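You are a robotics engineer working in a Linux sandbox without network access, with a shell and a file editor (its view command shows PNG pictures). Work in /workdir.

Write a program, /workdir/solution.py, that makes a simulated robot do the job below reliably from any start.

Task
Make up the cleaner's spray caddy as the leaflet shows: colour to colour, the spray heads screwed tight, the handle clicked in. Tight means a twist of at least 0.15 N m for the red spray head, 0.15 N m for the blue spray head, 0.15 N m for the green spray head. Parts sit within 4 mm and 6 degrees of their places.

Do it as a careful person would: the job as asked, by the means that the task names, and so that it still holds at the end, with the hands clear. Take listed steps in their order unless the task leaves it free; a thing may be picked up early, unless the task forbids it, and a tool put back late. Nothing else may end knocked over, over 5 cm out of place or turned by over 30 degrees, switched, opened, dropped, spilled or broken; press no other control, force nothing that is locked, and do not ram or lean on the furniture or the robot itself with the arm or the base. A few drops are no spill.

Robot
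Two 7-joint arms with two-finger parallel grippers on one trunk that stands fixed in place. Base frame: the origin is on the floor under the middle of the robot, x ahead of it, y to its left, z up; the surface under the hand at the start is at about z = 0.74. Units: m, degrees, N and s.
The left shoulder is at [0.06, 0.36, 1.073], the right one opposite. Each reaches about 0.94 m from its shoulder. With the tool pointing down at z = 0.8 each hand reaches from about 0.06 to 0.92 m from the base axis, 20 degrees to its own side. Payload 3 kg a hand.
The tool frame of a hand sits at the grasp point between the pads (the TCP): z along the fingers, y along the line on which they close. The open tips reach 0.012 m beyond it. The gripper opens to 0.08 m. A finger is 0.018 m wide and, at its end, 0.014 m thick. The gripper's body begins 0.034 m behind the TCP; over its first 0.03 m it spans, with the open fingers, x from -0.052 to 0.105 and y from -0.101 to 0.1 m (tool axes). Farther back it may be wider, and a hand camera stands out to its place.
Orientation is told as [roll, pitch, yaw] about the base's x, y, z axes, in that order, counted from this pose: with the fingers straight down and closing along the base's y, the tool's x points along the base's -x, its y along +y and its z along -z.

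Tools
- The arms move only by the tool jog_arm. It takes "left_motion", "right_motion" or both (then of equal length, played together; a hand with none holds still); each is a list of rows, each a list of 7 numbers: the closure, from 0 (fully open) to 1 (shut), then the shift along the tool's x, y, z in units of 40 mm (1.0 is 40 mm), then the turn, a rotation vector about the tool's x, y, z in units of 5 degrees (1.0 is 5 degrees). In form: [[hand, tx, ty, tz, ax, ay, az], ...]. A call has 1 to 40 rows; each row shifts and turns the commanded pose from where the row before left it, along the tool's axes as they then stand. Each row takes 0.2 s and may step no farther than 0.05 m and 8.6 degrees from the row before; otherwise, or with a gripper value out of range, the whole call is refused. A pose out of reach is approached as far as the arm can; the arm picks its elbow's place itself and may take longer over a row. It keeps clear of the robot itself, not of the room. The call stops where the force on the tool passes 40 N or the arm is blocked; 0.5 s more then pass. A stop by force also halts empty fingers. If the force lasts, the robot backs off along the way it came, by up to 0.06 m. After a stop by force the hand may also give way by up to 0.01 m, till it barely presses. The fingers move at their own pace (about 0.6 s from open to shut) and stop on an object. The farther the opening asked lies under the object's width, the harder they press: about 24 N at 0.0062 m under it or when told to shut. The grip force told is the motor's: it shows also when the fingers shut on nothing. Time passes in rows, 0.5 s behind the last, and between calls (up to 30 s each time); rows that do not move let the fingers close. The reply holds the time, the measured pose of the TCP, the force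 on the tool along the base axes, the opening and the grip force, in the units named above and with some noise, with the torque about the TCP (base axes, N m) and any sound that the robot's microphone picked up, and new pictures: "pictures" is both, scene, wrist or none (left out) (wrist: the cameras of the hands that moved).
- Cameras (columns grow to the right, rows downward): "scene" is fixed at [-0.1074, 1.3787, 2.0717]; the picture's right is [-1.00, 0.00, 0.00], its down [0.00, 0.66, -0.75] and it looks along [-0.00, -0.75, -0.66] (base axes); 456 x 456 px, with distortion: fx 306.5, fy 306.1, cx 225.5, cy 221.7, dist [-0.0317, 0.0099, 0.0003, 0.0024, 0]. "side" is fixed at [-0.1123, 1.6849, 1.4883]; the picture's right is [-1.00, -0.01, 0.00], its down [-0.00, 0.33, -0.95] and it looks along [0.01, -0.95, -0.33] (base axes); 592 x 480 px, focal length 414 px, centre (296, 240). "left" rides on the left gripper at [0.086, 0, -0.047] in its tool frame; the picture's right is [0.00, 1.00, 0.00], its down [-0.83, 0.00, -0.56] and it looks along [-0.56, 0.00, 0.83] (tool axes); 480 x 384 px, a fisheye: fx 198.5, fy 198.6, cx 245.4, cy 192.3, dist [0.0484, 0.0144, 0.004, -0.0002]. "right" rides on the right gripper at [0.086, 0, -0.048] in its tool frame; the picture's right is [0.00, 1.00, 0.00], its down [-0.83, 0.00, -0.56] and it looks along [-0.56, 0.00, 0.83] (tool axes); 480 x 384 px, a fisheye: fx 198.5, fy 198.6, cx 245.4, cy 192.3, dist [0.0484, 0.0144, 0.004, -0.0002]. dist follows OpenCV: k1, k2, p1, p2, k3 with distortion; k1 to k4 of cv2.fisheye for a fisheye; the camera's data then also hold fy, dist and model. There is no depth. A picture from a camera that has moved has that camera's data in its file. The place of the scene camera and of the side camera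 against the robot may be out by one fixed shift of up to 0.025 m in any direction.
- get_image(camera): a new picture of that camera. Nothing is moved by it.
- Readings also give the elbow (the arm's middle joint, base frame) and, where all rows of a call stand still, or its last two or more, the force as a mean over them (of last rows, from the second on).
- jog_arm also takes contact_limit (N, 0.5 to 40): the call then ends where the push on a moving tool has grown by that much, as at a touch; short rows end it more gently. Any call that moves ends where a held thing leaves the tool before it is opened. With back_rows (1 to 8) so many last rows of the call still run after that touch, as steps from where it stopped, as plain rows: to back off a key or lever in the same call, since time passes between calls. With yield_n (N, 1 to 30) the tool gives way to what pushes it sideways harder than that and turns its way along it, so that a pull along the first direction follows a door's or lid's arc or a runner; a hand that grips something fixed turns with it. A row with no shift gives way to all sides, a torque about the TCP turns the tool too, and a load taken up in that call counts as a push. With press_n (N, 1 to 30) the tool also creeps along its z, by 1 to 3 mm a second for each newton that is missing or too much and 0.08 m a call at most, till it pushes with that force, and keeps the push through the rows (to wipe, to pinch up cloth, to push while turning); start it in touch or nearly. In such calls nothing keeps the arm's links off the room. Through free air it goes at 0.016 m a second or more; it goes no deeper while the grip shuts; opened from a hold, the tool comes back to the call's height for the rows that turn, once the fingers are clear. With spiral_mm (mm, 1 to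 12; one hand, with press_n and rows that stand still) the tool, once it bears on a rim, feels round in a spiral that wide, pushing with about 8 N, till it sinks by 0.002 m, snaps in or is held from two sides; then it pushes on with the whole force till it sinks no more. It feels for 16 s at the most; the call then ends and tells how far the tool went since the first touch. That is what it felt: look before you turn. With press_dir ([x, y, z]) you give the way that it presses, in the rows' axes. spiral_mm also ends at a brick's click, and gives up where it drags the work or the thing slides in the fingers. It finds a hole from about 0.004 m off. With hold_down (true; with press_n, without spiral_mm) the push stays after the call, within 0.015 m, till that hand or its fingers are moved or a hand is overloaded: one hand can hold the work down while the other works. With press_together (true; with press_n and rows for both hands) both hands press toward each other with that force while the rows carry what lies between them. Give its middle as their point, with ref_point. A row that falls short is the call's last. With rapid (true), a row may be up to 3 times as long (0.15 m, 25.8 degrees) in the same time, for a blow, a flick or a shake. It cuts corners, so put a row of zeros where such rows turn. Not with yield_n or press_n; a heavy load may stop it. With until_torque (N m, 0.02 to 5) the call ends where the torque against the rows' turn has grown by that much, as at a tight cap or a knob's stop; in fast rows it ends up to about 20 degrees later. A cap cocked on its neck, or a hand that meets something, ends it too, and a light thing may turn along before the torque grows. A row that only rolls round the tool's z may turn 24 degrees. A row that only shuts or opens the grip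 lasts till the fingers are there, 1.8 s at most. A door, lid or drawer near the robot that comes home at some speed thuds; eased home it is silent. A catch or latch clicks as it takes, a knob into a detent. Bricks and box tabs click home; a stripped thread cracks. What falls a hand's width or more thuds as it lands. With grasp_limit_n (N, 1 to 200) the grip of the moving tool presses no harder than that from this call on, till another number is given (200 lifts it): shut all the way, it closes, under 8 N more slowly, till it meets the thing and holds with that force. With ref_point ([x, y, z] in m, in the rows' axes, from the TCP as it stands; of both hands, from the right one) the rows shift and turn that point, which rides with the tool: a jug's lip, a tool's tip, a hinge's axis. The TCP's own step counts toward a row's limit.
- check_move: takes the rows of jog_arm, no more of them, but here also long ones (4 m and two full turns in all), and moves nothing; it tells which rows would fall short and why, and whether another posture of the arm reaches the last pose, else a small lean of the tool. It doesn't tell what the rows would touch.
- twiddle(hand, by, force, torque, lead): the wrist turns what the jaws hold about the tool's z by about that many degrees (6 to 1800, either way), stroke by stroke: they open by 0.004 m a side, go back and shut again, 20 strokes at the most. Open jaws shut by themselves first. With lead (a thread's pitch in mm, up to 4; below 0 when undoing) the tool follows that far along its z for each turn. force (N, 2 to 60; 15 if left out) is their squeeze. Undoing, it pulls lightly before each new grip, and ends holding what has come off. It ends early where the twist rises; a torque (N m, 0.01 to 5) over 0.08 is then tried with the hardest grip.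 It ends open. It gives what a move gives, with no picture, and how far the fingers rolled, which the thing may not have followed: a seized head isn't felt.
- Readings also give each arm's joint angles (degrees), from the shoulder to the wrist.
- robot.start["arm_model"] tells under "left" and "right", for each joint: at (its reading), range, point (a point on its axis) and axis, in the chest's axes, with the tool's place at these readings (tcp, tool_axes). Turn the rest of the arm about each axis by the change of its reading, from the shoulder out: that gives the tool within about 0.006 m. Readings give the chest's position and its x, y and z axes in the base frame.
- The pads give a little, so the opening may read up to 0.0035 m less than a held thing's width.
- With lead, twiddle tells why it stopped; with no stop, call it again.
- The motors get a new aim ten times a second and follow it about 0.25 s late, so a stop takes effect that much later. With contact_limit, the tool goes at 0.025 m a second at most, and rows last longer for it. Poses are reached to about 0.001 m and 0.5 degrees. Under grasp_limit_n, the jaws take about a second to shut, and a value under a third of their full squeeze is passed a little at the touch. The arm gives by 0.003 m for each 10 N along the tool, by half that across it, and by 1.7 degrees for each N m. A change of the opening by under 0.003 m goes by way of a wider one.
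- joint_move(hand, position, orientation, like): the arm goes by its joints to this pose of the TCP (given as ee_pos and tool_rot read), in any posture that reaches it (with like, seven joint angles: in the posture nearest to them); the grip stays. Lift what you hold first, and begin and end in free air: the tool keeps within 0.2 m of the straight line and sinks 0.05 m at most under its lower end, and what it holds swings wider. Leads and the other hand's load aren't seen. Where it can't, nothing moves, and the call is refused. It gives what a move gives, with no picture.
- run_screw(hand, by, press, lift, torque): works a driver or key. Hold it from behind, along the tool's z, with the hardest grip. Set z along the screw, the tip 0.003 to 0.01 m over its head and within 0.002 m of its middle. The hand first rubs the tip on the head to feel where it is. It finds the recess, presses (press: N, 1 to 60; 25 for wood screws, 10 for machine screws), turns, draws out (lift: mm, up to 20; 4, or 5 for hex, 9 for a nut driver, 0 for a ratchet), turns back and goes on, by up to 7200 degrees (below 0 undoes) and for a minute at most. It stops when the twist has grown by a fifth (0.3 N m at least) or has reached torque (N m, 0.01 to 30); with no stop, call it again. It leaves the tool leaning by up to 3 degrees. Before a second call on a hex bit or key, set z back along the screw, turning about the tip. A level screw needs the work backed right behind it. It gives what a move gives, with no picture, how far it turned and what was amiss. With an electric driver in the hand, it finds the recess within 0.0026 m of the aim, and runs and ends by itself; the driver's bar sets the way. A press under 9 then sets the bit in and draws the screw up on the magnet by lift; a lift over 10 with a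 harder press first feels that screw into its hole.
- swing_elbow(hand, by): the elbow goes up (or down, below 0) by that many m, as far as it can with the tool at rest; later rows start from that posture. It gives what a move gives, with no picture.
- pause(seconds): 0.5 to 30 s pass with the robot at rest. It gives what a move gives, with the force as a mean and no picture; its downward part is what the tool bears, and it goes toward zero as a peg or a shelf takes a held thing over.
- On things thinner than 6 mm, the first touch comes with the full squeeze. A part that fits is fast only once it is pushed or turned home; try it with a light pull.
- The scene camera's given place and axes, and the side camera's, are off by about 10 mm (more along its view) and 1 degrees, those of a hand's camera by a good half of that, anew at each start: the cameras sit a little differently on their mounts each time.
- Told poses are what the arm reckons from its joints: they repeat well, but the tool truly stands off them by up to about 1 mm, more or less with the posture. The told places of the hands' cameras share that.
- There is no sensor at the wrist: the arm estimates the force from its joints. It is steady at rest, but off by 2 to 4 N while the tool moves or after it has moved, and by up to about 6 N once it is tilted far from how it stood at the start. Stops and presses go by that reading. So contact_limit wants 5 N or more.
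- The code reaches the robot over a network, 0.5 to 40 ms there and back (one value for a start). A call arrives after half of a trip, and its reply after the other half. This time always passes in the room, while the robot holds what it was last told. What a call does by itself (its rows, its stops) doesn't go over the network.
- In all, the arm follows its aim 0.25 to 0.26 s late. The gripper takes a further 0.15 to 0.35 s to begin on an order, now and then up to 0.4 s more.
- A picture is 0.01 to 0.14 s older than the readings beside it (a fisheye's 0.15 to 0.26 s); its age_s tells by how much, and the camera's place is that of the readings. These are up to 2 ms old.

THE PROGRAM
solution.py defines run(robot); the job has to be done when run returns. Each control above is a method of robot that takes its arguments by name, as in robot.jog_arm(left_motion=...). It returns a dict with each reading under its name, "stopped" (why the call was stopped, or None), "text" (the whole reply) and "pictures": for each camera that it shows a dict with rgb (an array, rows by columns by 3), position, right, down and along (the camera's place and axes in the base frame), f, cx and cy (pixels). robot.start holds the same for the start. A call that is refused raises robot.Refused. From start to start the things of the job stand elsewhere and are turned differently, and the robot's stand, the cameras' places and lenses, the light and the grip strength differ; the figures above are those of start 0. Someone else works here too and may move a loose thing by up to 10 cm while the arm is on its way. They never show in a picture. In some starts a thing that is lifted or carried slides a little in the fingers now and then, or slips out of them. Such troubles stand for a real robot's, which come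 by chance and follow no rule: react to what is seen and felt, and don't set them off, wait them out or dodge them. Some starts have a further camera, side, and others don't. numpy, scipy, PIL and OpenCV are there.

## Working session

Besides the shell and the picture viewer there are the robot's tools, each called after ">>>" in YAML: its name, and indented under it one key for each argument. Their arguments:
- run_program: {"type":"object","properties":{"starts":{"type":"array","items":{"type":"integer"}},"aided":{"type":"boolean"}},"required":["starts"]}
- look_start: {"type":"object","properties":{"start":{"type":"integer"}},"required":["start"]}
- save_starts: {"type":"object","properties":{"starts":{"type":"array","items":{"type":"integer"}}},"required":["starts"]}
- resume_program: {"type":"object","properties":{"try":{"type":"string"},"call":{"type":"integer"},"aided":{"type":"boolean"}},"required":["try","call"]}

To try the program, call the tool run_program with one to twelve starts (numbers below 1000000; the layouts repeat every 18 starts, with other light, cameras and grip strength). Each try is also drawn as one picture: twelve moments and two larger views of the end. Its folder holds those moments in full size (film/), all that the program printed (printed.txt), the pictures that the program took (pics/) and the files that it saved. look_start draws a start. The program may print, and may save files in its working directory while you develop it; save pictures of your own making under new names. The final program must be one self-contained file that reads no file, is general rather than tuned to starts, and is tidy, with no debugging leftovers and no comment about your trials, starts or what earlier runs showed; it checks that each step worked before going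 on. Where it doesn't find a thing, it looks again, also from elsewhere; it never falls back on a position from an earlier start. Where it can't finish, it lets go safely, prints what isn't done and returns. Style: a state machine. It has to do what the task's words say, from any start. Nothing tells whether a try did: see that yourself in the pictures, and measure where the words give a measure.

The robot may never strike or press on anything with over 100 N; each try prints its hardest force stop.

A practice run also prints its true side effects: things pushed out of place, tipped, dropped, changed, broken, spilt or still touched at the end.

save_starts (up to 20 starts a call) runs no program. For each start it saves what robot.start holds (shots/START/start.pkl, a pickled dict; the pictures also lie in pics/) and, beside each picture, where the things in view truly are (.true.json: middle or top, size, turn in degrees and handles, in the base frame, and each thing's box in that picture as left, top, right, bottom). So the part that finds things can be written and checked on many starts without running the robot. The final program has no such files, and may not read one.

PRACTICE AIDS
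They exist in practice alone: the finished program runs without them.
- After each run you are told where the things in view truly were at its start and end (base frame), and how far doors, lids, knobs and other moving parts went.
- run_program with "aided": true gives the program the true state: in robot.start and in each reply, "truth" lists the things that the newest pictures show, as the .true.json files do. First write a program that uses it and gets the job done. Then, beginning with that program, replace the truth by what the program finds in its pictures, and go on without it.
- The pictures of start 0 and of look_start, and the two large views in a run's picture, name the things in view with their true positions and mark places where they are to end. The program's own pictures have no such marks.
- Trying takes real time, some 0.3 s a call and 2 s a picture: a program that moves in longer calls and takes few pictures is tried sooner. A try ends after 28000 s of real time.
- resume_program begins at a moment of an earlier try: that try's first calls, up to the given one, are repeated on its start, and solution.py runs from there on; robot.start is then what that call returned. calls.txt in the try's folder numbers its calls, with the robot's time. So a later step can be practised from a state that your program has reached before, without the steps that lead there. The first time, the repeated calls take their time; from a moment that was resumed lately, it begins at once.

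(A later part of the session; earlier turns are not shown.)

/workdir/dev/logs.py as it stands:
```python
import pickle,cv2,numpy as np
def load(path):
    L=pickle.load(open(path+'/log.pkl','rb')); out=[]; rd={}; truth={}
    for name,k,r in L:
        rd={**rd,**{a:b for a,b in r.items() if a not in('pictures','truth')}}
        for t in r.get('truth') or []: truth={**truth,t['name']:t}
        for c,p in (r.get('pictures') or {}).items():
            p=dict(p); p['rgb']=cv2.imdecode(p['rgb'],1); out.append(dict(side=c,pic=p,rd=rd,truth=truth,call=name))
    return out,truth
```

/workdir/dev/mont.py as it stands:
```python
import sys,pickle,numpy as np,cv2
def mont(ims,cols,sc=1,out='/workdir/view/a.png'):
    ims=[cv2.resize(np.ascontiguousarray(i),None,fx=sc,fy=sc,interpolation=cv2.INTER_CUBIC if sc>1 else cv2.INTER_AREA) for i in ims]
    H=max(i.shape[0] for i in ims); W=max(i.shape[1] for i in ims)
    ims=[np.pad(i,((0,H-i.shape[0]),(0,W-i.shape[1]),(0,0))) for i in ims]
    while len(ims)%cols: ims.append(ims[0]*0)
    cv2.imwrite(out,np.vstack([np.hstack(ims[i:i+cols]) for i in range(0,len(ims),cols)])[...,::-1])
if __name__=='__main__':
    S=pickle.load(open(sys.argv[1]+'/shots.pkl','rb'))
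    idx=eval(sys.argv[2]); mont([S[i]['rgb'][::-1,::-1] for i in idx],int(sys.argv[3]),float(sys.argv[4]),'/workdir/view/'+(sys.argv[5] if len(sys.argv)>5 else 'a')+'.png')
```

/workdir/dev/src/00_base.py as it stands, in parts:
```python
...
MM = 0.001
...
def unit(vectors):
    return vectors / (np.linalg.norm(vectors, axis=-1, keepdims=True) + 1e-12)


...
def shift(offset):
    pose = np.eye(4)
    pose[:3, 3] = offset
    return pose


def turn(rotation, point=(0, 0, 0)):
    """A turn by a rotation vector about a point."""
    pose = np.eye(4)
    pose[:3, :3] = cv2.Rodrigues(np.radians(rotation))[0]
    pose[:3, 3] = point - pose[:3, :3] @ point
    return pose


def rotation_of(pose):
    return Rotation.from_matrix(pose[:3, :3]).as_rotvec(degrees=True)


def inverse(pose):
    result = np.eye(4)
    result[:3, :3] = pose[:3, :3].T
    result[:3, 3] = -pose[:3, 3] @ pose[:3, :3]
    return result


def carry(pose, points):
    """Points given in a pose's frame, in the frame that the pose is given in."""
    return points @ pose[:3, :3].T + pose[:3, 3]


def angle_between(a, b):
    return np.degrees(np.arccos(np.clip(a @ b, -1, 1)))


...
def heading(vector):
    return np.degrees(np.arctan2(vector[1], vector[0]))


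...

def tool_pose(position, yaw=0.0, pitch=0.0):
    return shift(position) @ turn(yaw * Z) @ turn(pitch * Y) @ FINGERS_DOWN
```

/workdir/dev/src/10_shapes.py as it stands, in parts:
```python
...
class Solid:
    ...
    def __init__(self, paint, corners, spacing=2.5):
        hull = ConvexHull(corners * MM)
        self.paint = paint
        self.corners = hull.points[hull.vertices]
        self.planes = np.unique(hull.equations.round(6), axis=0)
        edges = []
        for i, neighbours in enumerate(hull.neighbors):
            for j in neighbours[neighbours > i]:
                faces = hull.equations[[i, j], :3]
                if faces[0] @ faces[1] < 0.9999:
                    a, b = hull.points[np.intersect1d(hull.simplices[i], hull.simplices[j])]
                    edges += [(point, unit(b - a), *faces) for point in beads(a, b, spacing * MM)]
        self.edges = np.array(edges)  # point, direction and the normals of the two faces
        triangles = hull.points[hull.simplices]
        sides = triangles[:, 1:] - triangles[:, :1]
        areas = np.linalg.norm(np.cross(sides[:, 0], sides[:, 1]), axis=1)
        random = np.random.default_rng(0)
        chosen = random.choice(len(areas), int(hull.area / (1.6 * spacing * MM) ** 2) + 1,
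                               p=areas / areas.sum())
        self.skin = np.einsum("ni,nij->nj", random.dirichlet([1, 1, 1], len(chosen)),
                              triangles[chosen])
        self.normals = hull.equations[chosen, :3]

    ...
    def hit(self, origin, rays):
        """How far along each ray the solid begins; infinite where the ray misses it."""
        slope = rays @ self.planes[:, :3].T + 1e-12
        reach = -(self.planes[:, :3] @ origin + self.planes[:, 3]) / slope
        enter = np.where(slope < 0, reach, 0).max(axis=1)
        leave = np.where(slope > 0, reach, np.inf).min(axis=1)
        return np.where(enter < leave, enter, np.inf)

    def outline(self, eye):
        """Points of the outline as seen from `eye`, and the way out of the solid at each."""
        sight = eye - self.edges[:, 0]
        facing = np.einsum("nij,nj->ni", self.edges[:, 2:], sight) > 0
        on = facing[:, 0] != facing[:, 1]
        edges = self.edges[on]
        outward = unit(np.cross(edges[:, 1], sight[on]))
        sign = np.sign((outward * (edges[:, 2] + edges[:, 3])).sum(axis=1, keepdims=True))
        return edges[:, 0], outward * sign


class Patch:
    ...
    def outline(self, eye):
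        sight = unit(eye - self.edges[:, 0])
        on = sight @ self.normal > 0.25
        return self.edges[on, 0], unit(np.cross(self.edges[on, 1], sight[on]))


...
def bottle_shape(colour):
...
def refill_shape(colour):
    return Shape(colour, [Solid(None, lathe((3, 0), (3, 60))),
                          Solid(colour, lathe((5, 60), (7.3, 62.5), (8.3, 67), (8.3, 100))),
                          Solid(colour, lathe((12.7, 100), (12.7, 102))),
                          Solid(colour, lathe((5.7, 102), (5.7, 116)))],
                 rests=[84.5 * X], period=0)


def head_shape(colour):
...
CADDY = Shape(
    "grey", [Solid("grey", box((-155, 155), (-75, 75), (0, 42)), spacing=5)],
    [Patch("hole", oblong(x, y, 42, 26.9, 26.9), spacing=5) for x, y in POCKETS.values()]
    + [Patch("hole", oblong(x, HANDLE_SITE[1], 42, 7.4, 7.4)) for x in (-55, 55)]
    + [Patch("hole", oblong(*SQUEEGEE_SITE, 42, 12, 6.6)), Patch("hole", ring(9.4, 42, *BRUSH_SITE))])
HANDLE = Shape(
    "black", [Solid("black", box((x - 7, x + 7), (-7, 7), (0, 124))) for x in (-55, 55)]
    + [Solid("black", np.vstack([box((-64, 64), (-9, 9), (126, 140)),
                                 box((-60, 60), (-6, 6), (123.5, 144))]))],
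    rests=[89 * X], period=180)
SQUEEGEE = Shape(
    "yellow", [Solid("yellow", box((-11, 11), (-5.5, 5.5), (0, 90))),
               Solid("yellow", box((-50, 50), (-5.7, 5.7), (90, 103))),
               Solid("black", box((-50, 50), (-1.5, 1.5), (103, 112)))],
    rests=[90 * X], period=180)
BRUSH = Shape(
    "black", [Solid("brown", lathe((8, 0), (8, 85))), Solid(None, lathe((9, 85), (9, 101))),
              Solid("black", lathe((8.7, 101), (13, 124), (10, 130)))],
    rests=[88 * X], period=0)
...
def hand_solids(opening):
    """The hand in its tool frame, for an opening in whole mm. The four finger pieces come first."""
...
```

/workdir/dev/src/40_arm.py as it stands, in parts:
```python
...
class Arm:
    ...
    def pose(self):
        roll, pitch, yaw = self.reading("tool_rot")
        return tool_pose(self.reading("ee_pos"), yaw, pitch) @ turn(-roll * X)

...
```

View /workdir/view/a.png

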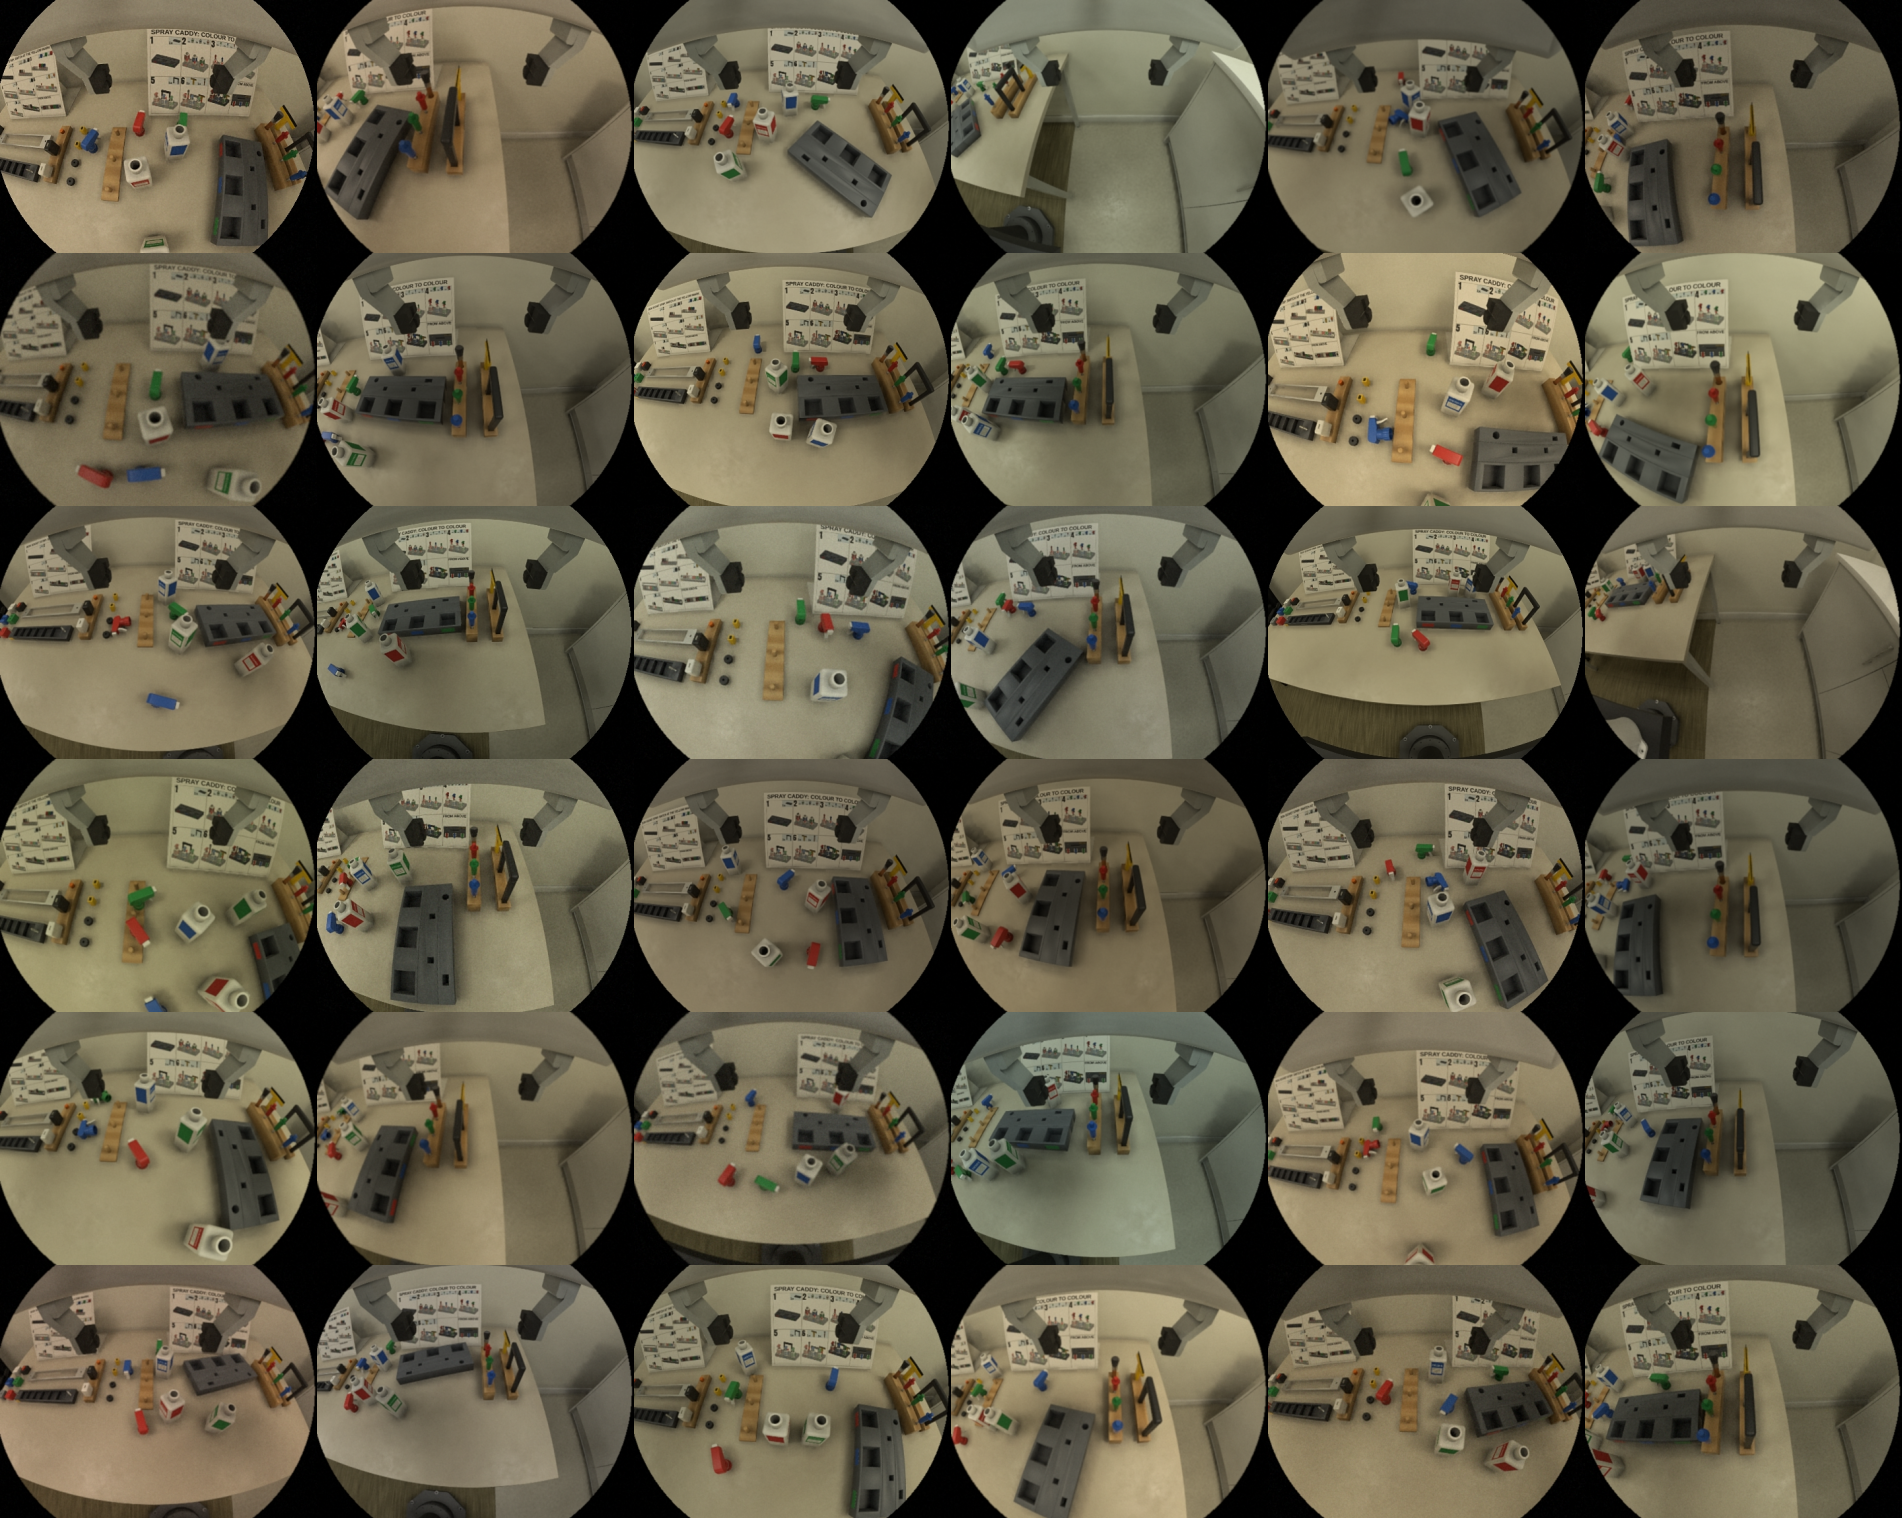

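```bash
cd /workdir && cat > dev/src/20_vision.py <<'E'
# ------------------------------------------------------------------------------------ vision

FIELD_OF_VIEW = 1.1  # radians from the camera's axis


def ramp(value, low, high):
    return np.clip((value - low) / (high - low), 0, 1)


def likeness(paint, colours):
    """How much colours look like a paint, from 0 to 1. The table's colour is (1, 1, 1)."""
    red, green, blue = np.moveaxis(np.log(np.maximum(colours, 0) + 0.06), -1, 0)
    light = colours.max(axis=-1)
    if paint == "red":
        return ramp(red - green, 0.45, 0.7)
    if paint == "green":
        return ramp(np.minimum(green - red, 2 * (green - blue)), 0.12, 0.36)
    if paint == "blue":
        return ramp(np.minimum(blue - red, 2 * (blue - green)), 0.5, 0.8)
    if paint == "yellow":
        return ramp(green - blue - np.maximum(red - green, 0), 0.3, 0.6)
    if paint == "brown":
        return ramp(red - blue, 0.2, 0.4) * ramp(red - green, 0.6, 0.4)
    plain = ramp(np.abs(red - green), 0.35, 0.2)
    if paint == "grey":
        return plain * ramp(light, 0.95, 0.75) * ramp(np.abs(blue - red - 0.3), 0.3, 0.18)
    plain *= ramp(np.abs(blue - red), 0.55, 0.35)
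    if paint in ("black", "hole"):
        return plain * ramp(light, 0.55, 0.35)
    return plain * ramp(light, 0.35, 0.55)


class Thing:
    """A shape at a pose, which is None while the thing has not been found."""

    def __init__(self, name, shape, pose=None):
        self.name, self.shape, self.pose = name, shape, pose

    def at(self, pose):
        return Thing(self.name, self.shape, pose)

    @property
    def middle(self):
        return carry(self.pose, self.shape.middle)

    @property
    def lean(self):
        return angle_between(self.pose[:3, 2], Z)

    def distance(self, points):
        return self.shape.distance(carry(inverse(self.pose), points))

    def hides(self, eye, points):
        sight = unit(points - eye)
        near = np.linalg.norm(np.cross(sight, self.middle - eye), axis=1) < self.shape.radius
        if near.any():
            near[near] = behind(self.shape.solids, self.pose, eye, points[near])
        return near


def behind(solids, pose, eye, points):
    """Which points the solids at this pose hide from the eye."""
    rays = (points - eye) @ pose[:3, :3]
    origin = carry(inverse(pose), eye)
    return np.any([solid.hit(origin, rays) < 0.99 for solid in solids], axis=0)


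class View:
    """A picture of a hand's fisheye camera, with the hand as it stood."""

    def __init__(self, picture, arm):
        self.arm, self.tool = arm, arm.pose
        self.told = shift(picture["position"])
        self.told[:3, :3] = np.c_[picture["right"], picture["down"], picture["along"]]
        self.focal = np.array([picture["f"], picture["fy"]])
        self.centre = np.array([picture["cx"], picture["cy"]])
        self.lens = np.r_[picture["dist"][::-1], 1]
        rgb = np.asarray(picture["rgb"], np.float32)
        self.size = np.array(rgb.shape[1::-1])
        solids = hand_solids(round(arm.opening / MM))
        self.fingers = solids[:4]
        self.field = np.zeros(rgb.shape[:2], np.uint8)
        radius = self.focal[0] * FIELD_OF_VIEW * np.polyval(self.lens, FIELD_OF_VIEW ** 2)
        cv2.circle(self.field, self.centre.astype(int), int(radius), 1, -1)
        self.field[self.silhouette(solids[4:5], self.tool)] = 0
        self.open_field = (self.field > 0) & ~self.silhouette(self.fingers, self.tool)
        seen = rgb[self.open_field][::7]
        low, high = np.percentile(seen.min(axis=1), (60, 90))
        white = np.median(seen[(seen.min(axis=1) >= low) & (seen.min(axis=1) <= high)], axis=0)
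        self.colours = rgb / np.maximum(white, 1)

    @property
    def camera(self):
        return self.told @ self.arm.mount

    @property
    def eye(self):
        return self.camera[:3, 3]

    def project(self, points):
        local = carry(inverse(self.camera), points)
        radius = np.hypot(local[..., 0], local[..., 1]) + 1e-12
        angle = np.minimum(np.arctan2(radius, local[..., 2]), 1.6)
        scale = angle * np.polyval(self.lens, angle ** 2) / radius
        return self.centre + self.focal * local[..., :2] * scale[..., None]

    def silhouette(self, solids, pose):
        mask = np.zeros(self.size[::-1], np.uint8)
        for solid in solids:
            points = carry(pose, solid.outline(carry(inverse(pose), self.eye))[0])
            if len(points) > 2:
                pixels = self.project(points)
                around = pixels - self.project(points.mean(axis=0))
                cv2.fillPoly(mask, [pixels[np.argsort(heading(around.T))].round().astype(np.int32)], 1)
        return mask > 0

    def read(self, image, pixels):
        """An image's values at the nearest pixels; zero outside it."""
        columns, rows = np.moveaxis(np.clip(pixels.round().astype(int), 0, self.size - 1), -1, 0)
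        inside = ((pixels > 1) & (pixels < self.size - 2)).all(axis=-1)
        return image[rows, columns] * inside

    def sample(self, pixels):
        """Colours between the pixels."""
        grid = pixels.reshape(len(pixels), -1, 2).astype(np.float32)
        if not grid.size:
            return np.zeros((*pixels.shape[:-1], 3))
        colours = cv2.remap(self.colours, grid, None, cv2.INTER_CUBIC, borderMode=cv2.BORDER_REPLICATE)
        return colours.reshape(*pixels.shape[:-1], 3)

    def sees(self, points, others=()):
        seen = self.read(self.field, self.project(points)) > 0
        seen[seen] = ~behind(self.fingers, self.tool, self.eye, points[seen])
        for other in others:
            seen[seen] = ~other.hides(self.eye, points[seen])
        return seen

    def outlines(self, thing, others):
        """For each piece of a thing: its paint, its outline where in sight, and the way out."""
        shape = thing.shape
        eye = carry(inverse(thing.pose), self.eye)
        for piece in shape.solids + shape.patches:
            points, outward = piece.outline(eye)
            free = np.ones(len(points), bool)
            for solid in shape.solids:
                if solid is piece:
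                    continue
                if solid.paint == piece.paint:
                    free &= np.isinf(solid.hit(eye, points + MM * outward - eye))
                free &= solid.hit(eye, points - eye) > 0.99
            points, outward = carry(thing.pose, points[free]), outward[free] @ thing.pose[:3, :3].T
            seen = self.sees(points, others)
            if seen.any():
                yield piece.paint, points[seen], outward[seen]

    def edges(self, paint, points, outward, reach):
        """Look for a paint's edge within `reach` pixels of outline points.

        Returns how far out it lies (pixels), how plain it is (0 to 1), and by how many pixels
        the outline goes out for each m that its point moves.
        """
        pixels = self.project(points)
        slopes = (self.project(points[:, None] + 1e-5 * np.eye(3)) - pixels[:, None]) / 1e-5
        along = np.einsum("ni,nij->nj", np.cross(points - self.eye, outward), slopes)
        normal = unit(along[:, ::-1] * (1, -1))
        steps = np.arange(-reach - 2, reach + 3)
        line = pixels[:, None] + steps[:, None] * normal[:, None]
        change = self.sample(line + 0.8 * normal[:, None]) - self.sample(line - 0.8 * normal[:, None])
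        strength = np.linalg.norm(change, axis=-1)
        before, here, after = strength[:, 1:-3], strength[:, 2:-2], strength[:, 3:-1]
        if paint == "hole":
            fitting = ramp(change.mean(axis=-1), 0.01, 0.08)[:, 2:-2]
        elif paint in ("pale", None):
            fitting = 0.5 * ramp(here, 0.04, 0.2)
        else:
            inside = likeness(paint, self.sample(line))
            fitting = ramp(inside[:, :-4] - inside[:, 4:], 0.05, 0.6) * ramp(here, 0.02, 0.2)
        merit = (here >= before) * (here > after) * fitting
        rank = merit * np.sqrt(here) * np.exp(-0.5 * (steps[2:-2] / reach) ** 2)
        best = np.arange(len(points)), rank.argmax(axis=1)
        bend = np.minimum((before - 2 * here + after)[best], -1e-6)
        offset = best[1] - reach + np.clip(0.5 * (before - after)[best] / bend, -0.5, 0.5)
        return offset, merit[best], np.einsum("nij,nj->ni", slopes, normal)

    def measure(self, thing, others, reach):
        """All outline points of a thing with what `edges` finds for them; None if out of sight."""
        found = [(points, *self.edges(paint, points, outward, reach))
                 for paint, points, outward in self.outlines(thing, others)]
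        return [np.concatenate(column) for column in zip(*found)] or None


def twist(amounts):
    return shift(amounts[:3] * MM) @ turn(amounts[3:])


def twist_slopes(frame, points, slopes):
    """Slopes against a point's motion, as slopes against a twist (mm, degrees) of a frame."""
    moments = np.cross(points - frame[:3, 3], slopes)
    return np.c_[slopes @ frame[:3, :3] * MM, np.radians(moments @ frame[:3, :3])]


ARM_ERROR = np.array([0.4, 0.4, 0.4, 0.1, 0.1, 0.1])
MOUNT_ERROR = np.array([5, 5, 7, 0.6, 0.6, 0.6])


def fit(thing, views, freedom, others=(), reaches=(6, 4, 3, 2, 2), frame=None, arms=()):
    """Move a thing till its outline lies on the edges in the views. Returns the share that does.

    `freedom` tells how far it may shift (mm) along and turn about the axes of `frame` (unless
    given: the base's axes at its middle). The camera mounts of `arms` are fitted along with it.
    """
    frame = shift(thing.middle) if frame is None else frame
    start = inverse(frame) @ thing.pose
    mounts = [arm.mount for arm in arms]
    stiffness = np.diag(np.concatenate([freedom, *[MOUNT_ERROR] * len(arms)]).clip(1e-3) ** -2.0)
    amounts = np.zeros(len(stiffness))
    share = 0.0
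    for reach in reaches:
        systems = []
        for view in views:
            measured = view.measure(thing, others, reach)
            if measured:
                points, offset, merit, slopes = measured
                matrix = np.hstack([twist_slopes(frame, points, slopes)] + [
                    -twist_slopes(view.camera, points, slopes) * (arm is view.arm) for arm in arms])
                slack = twist_slopes(view.tool, points, slopes) * ARM_ERROR
                systems.append((matrix, slack, offset, merit, np.zeros(6)))
        if not systems:
            return 0.0
        step = np.zeros(len(amounts))
        for scale in (0.6 * reach, 0.35 * reach, 0.25 * reach):
            normal, pull = stiffness.copy(), -stiffness @ amounts
            for matrix, slack, offset, merit, error in systems:
                rest = offset - matrix @ step
                weight = merit / (1 + ((rest - slack @ error) / scale) ** 2) ** 2
                give = np.linalg.solve(np.eye(6) + slack.T * weight @ slack, slack.T * weight)
                error[:] = give @ rest
                weighted = matrix.T * weight - matrix.T * weight @ slack @ give
                normal += weighted @ matrix
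                pull += weighted @ offset
            step = np.linalg.solve(normal, pull)
        amounts += step
        thing.pose = frame @ twist(amounts[:6]) @ start
        for arm, mount, change in zip(arms, mounts, amounts[6:].reshape(-1, 6)):
            arm.mount = mount @ twist(change)
        share = np.concatenate([(merit > 0.15) & (np.abs(offset - matrix @ step) < 1.2)
                                for matrix, _, offset, merit, _ in systems]).mean()
    return share


E
cat > dev/env.py <<'E'
import glob,sys,time,pickle
sys.path.insert(0,'/workdir/dev')
for _f in sorted(glob.glob('/workdir/dev/src/*.py')): exec(compile(open(_f).read(),_f,'exec'))
from mont import mont
import logs
np.set_printoptions(precision=2,suppress=True,linewidth=170)
class FakeArm:
    def __init__(s,side): s.side=side; s.mount=np.eye(4)
    def set(s,rd):
        r,p,y=rd[s.side+'_tool_rot']; s.pose=tool_pose(rd[s.side+'_ee_pos'],y,p)@turn(-r*X); s.opening=rd[s.side+'_gripper_width']; return s
def views_of(V,arms): return [View(v['pic'],arms[v['side']].set(v['rd'])) for v in V]
COL=('red','blue','green')
SH={'spray caddy':CADDY,'keyboard brush':BRUSH,'small yellow squeegee':SQUEEGEE,'black carrying handle':HANDLE}
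for c in COL: SH[c+' label bottle']=bottle_shape(c); SH[c+' refill']=refill_shape(c); SH[c+' spray head']=head_shape(c)
def true_thing(t):
    sh=SH[t['name']]; R=turn((t['yaw']-90*('head' in t['name']))*Z)
    P=shift(t['centre'])@R@shift(-sh.middle); P[2,3]=t['foot_top_z'][0]
    return Thing(t['name'],sh,P)
def draw(v,things,centre=None,half=60,sc=3,edges=False):
    im=np.clip(v.colours*170,0,255).astype(np.uint8)
    if centre is None: o=np.zeros(2); size=v.size
    else: o=(v.project(centre)-half).round(); size=np.array([2*half,2*half])
    M=np.array([[sc,0,-o[0]*sc+(sc-1)/2],[0,sc,-o[1]*sc+(sc-1)/2]],float); im=cv2.warpAffine(im,M,tuple((size*sc).astype(int)),flags=cv2.INTER_CUBIC)
    for t in things:
        for paint,p,n in v.outlines(t,[u for u in things if u is not t]):
            for q in (v.project(p)@M[:,:2].T+M[:,2]).round().astype(int):
                if sc>2: cv2.circle(im,tuple(q),1,(0,255,255),-1)
                elif 0<=q[0]<im.shape[1] and 0<=q[1]<im.shape[0]: im[q[1],q[0]]=(0,255,255)
    return np.ascontiguousarray(im[::-1,::-1])
def d6(a,b): return np.r_[(a[:3,3]-b[:3,3])/MM,rotation_of(a@inverse(b))]
E
cat > dev/t1.py <<'E'
from env import *
for s in (2,5,11,12,13,15):
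    V,T=logs.load(f'/workdir/runs/012_start{s}'); arms={k:FakeArm(k) for k in('left','right')}
    t0=time.time(); vs=views_of(V,arms); t1=time.time()
    th={n:true_thing(t) for n,t in T.items() if n in SH and t['tilt']<5}
    c=th['spray caddy']; P=c.pose.copy(); oth=[t for t in th.values() if t is not c]
    sh=fit(c,vs,[20,20,2,0,0,10],oth,(10,6,4,3,2,2),arms=list(arms.values()))
    print(s,round(sh,2),d6(c.pose,P),[d6(a.mount,np.eye(4)) for a in arms.values()],round(t1-t0,1),round(time.time()-t1,1))
    pickle.dump({k:a.mount for k,a in arms.items()},open(f'/workdir/runs/012_start{s}/mount.pkl','wb'))
    for n,t in th.items():
        if t is c or s not in(12,13): continue
        P=t.pose.copy(); sh=fit(t,vs,[20,20,2,0,0,10*(t.shape.period>0)],[u for u in th.values() if u is not t],(3,2,2))
        print('    ',n,round(sh,2),d6(t.pose,P))
E
python3 dev/t1.py
```

```text
2 0.9 [ 1.19  0.01 -0.97  0.   -0.    0.15] [array([ -1.43,   3.86, -15.46,   0.21,   0.27,  -0.14]), array([ 3.01,  1.52, -2.8 ,  0.13,  0.35, -0.43])] 0.2 1.3
5 0.89 [-0.75 -0.13  0.38 -0.   -0.    0.25] [array([ 3.06,  0.94, 14.98,  0.41,  0.43, -0.79]), array([ 3.07, -2.38,  8.66, -0.17, -0.34,  0.19])] 0.2 1.2
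11 0.91 [-0.28 -0.68 -0.78 -0.   -0.   -0.23] [array([-1.29,  3.83, -1.19,  0.05,  0.97,  0.28]), array([-1.8 ,  3.96, -5.22, -0.29,  0.66, -0.22])] 0.2 1.2
12 0.88 [-1.4  -0.45 -0.8   0.    0.    0.01] [array([ 0.38,  2.04, -0.74, -0.1 , -0.55, -0.02]), array([ 0.92,  1.73, -7.27,  0.14,  0.05, -0.15])] 0.2 1.2
     red label bottle 0.65 [-1.11  0.01 -0.08  0.    0.    0.74]
     red refill 0.62 [-1.85 -0.58 -0.65 -0.   -0.   -0.  ]
     blue label bottle 0.65 [-0.57 -0.8  -0.45 -0.   -0.   -0.48]
     blue refill 0.53 [-2.03 -0.28 -0.23 -0.    0.    0.  ]
     green label bottle 0.68 [-1.28 -0.1  -0.23 -0.   -0.   -0.14]
     green refill 0.62 [-1.85 -0.45 -0.4  -0.    0.   -0.  ]
     keyboard brush 0.5 [-2.06 -0.33 -0.66 -0.    0.    0.  ]
     small yellow squeegee 0.43 [ 0.11 -2.   -0.98  0.    0.   -0.71]
     red spray head 0.82 [-0.23  0.13 -0.77  0.   -0.    1.11]
     black carrying handle 0.61 [-1.04 -1.18 -1.49  0.    0.   -0.01]
13 0.91 [-0.42 -0.23  0.04 -0.    0.    0.15] [array([-2.62, -2.62,  1.17,  0.26,  0.46, -0.51]), array([-4.38,  7.49,  3.82, -0.74, -0.2 ,  0.32])] 0.2 1.3
     red label bottle 0.71 [-0.16 -0.72  0.27 -0.   -0.   -0.26]
     red refill 0.61 [-1.68 -0.52  0.97 -0.    0.   -0.  ]
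     blue label bottle 0.71 [-0.46 -0.36  0.51 -0.   -0.   -0.04]
     blue refill 0.57 [-1.78 -0.63  0.59 -0.   -0.    0.  ]
     green label bottle 0.75 [-1.3   0.23  0.5  -0.    0.    0.01]
     green refill 0.62 [-1.69 -0.67  0.74 -0.    0.   -0.  ]
     keyboard brush 0.45 [-1.87 -0.47  0.51 -0.    0.   -0.  ]
     small yellow squeegee 0.5 [-0.33 -1.67 -0.02 -0.    0.   -0.57]
     red spray head 0.8 [-0.24  0.63 -0.08  0.    0.   -1.36]
     blue spray head 0.8 [ 0.71 -0.91 -0.89  0.    0.    1.33]
     green spray head 0.87 [-0.8  -0.75 -0.    0.   -0.    0.32]
     black carrying handle 0.63 [-1.37 -1.24 -0.46 -0.    0.   -0.32]
15 0.87 [-0.09  0.87 -0.44 -0.   -0.    0.27] [array([-4.08,  5.09,  1.44,  0.35,  0.15,  0.3 ]), array([-4.38, -5.08,  8.08, -0.31,  0.34, -0.27])] 0.2 1.2
```

```bash
cd /workdir && cat > dev/t2.py <<'E'
from env import *
from collections import defaultdict
S=defaultdict(list); ims=[]
def scene(s):
    V,T=logs.load(f'/workdir/runs/012_start{s}'); arms={k:FakeArm(k) for k in('left','right')}
    for k,m in pickle.load(open(f'/workdir/runs/012_start{s}/mount.pkl','rb')).items(): arms[k].mount=m
    vs=views_of(V,arms); th={n:true_thing(t) for n,t in T.items() if n in SH and t['tilt']<5}
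    for t in th.values(): fit(t,vs,[20,20,2,0,0,10*(t.shape.period>0)],[u for u in th.values() if u is not t],(3,2))
    return vs,th
for s in (2,5,11,12,13,15):
    vs,th=scene(s)
    for n,t in th.items():
        for v in vs:
            p=carry(t.pose,t.shape.skin); nn=t.shape.normals@t.pose[:3,:3].T
            ok=((unit(v.eye-p)*nn).sum(1)>.5); ok[ok]=v.sees(p[ok]+nn[ok]*.001,th.values())
            if not ok.any(): continue
            c=v.sample(v.project(p[ok]))
            for pa in set(t.shape.paints[ok]): S[(n,pa)].append(c[t.shape.paints[ok]==pa])
    if s==13:
        for n,t in th.items():
            if n.startswith(('blue','green')) or 'caddy' in n: continue
            o=sorted([v for v in vs if v.sees(t.middle[None])[0]],key=lambda v:np.linalg.norm(v.eye-t.middle))[:6]
            ims+=[draw(v,list(th.values()),t.middle,50 if 'handle' not in n else 75,3 if 'handle' not in n else 2) for v in o]
for k,c in S.items():
    c=np.vstack(c); L=np.log(np.maximum(c,0)+.06); q=lambda a:np.percentile(a,(10,50,90))
    print(f'{k[0][:18]:18} {str(k[1]):6} r-g',q(L[:,0]-L[:,1]),'b-g',q(L[:,2]-L[:,1]),'max',q(c.max(1)),'like',round(float(likeness(k[1],c).mean()),2))
mont(ims,6)
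E
python3 dev/t2.py
```

```text
spray caddy        hole   r-g [-0.1  -0.06 -0.01] b-g [0.02 0.1  0.14] max [0.12 0.26 0.42] like 0.91
spray caddy        grey   r-g [-0.08 -0.06 -0.03] b-g [0.08 0.12 0.15] max [0.51 0.63 0.74] like 0.95
red label bottle   None   r-g [-0.04 -0.03 -0.01] b-g [0.   0.05 0.09] max [0.64 0.96 1.35] like 0.99
red label bottle   pale   r-g [-0.04 -0.01  0.06] b-g [-0.01  0.04  0.08] max [0.56 0.87 1.27] like 0.96
red label bottle   red    r-g [0.02 0.56 1.05] b-g [-0.18 -0.05  0.04] max [0.57 0.7  0.9 ] like 0.49
red label bottle   hole   r-g [-0.05 -0.02  0.01] b-g [-0.06  0.02  0.07] max [0.27 0.5  0.92] like 0.4
red refill         red    r-g [0.48 0.91 1.1 ] b-g [-0.4  -0.21 -0.06] max [0.53 0.65 0.86] like 0.84
red refill         None   r-g [0.1  0.16 0.21] b-g [-0.37 -0.23 -0.08] max [0.51 0.69 0.9 ] like 0.63
blue label bottle  blue   r-g [-0.51 -0.26 -0.04] b-g [0.1  0.45 0.66] max [0.57 0.71 0.94] like 0.54
blue label bottle  pale   r-g [-0.05 -0.02  0.01] b-g [-0.01  0.04  0.11] max [0.57 0.88 1.25] like 0.97
blue label bottle  None   r-g [-0.04 -0.03 -0.01] b-g [0.01 0.05 0.08] max [0.65 0.94 1.28] like 0.99
blue label bottle  hole   r-g [-0.05 -0.02  0.01] b-g [-0.06  0.02  0.07] max [0.27 0.48 0.89] like 0.44
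blue refill        blue   r-g [-0.49 -0.3  -0.07] b-g [0.28 0.56 0.68] max [0.47 0.64 0.96] like 0.7
blue refill        None   r-g [0.05 0.15 0.2 ] b-g [-0.39 -0.25  0.  ] max [0.45 0.61 0.8 ] like 0.56
green label bottle pale   r-g [-0.06 -0.03  0.01] b-g [-0.03  0.02  0.07] max [0.53 0.85 1.24] like 0.95
green label bottle None   r-g [-0.04 -0.03 -0.01] b-g [0.   0.05 0.09] max [0.61 0.94 1.36] like 0.98
green label bottle hole   r-g [-0.05 -0.02  0.01] b-g [-0.06  0.02  0.07] max [0.26 0.45 0.92] like 0.49
green label bottle green  r-g [-0.85 -0.51 -0.07] b-g [-0.61 -0.41 -0.01] max [0.41 0.51 0.8 ] like 0.73
green refill       green  r-g [-0.85 -0.59 -0.2 ] b-g [-0.66 -0.53 -0.31] max [0.38 0.48 0.7 ] like 0.86
green refill       None   r-g [0.03 0.15 0.2 ] b-g [-0.39 -0.24 -0.08] max [0.47 0.64 0.84] like 0.62
keyboard brush     None   r-g [-0.    0.07  0.16] b-g [-0.2  -0.07  0.01] max [0.46 0.55 0.66] like 0.81
keyboard brush     brown  r-g [0.17 0.21 0.44] b-g [-0.67 -0.36 -0.25] max [0.43 0.6  0.85] like 0.92
keyboard brush     black  r-g [-0.02  0.03  0.1 ] b-g [-0.18 -0.04  0.05] max [0.15 0.23 0.43] like 0.88
small yellow squee yellow r-g [0.12 0.19 0.23] b-g [-1.55 -1.04 -0.31] max [0.6  0.81 0.91] like 0.71
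small yellow squee black  r-g [-0.    0.14  0.24] b-g [-1.34 -0.67 -0.02] max [0.11 0.29 0.73] like 0.21
red spray head     pale   r-g [-0.02  0.01  0.22] b-g [-0.02  0.03  0.08] max [0.66 0.86 1.23] like 0.92
red spray head     red    r-g [0.3  0.83 1.01] b-g [-0.2  -0.08  0.04] max [0.44 0.76 1.06] like 0.76
green spray head   pale   r-g [-0.21 -0.03  0.01] b-g [-0.12 -0.    0.06] max [0.51 0.78 1.24] like 0.89
green spray head   green  r-g [-0.81 -0.66 -0.26] b-g [-0.58 -0.47 -0.22] max [0.34 0.54 0.8 ] like 0.9
black carrying han black  r-g [-0.04  0.03  0.19] b-g [-0.36 -0.08  0.06] max [0.15 0.23 0.57] like 0.71
blue spray head    blue   r-g [-0.5  -0.39 -0.1 ] b-g [0.26 0.6  0.67] max [0.45 0.74 1.06] like 0.78
blue spray head    pale   r-g [-0.11 -0.02  0.01] b-g [-0.01  0.05  0.27] max [0.66 0.88 1.22] like 0.94
```

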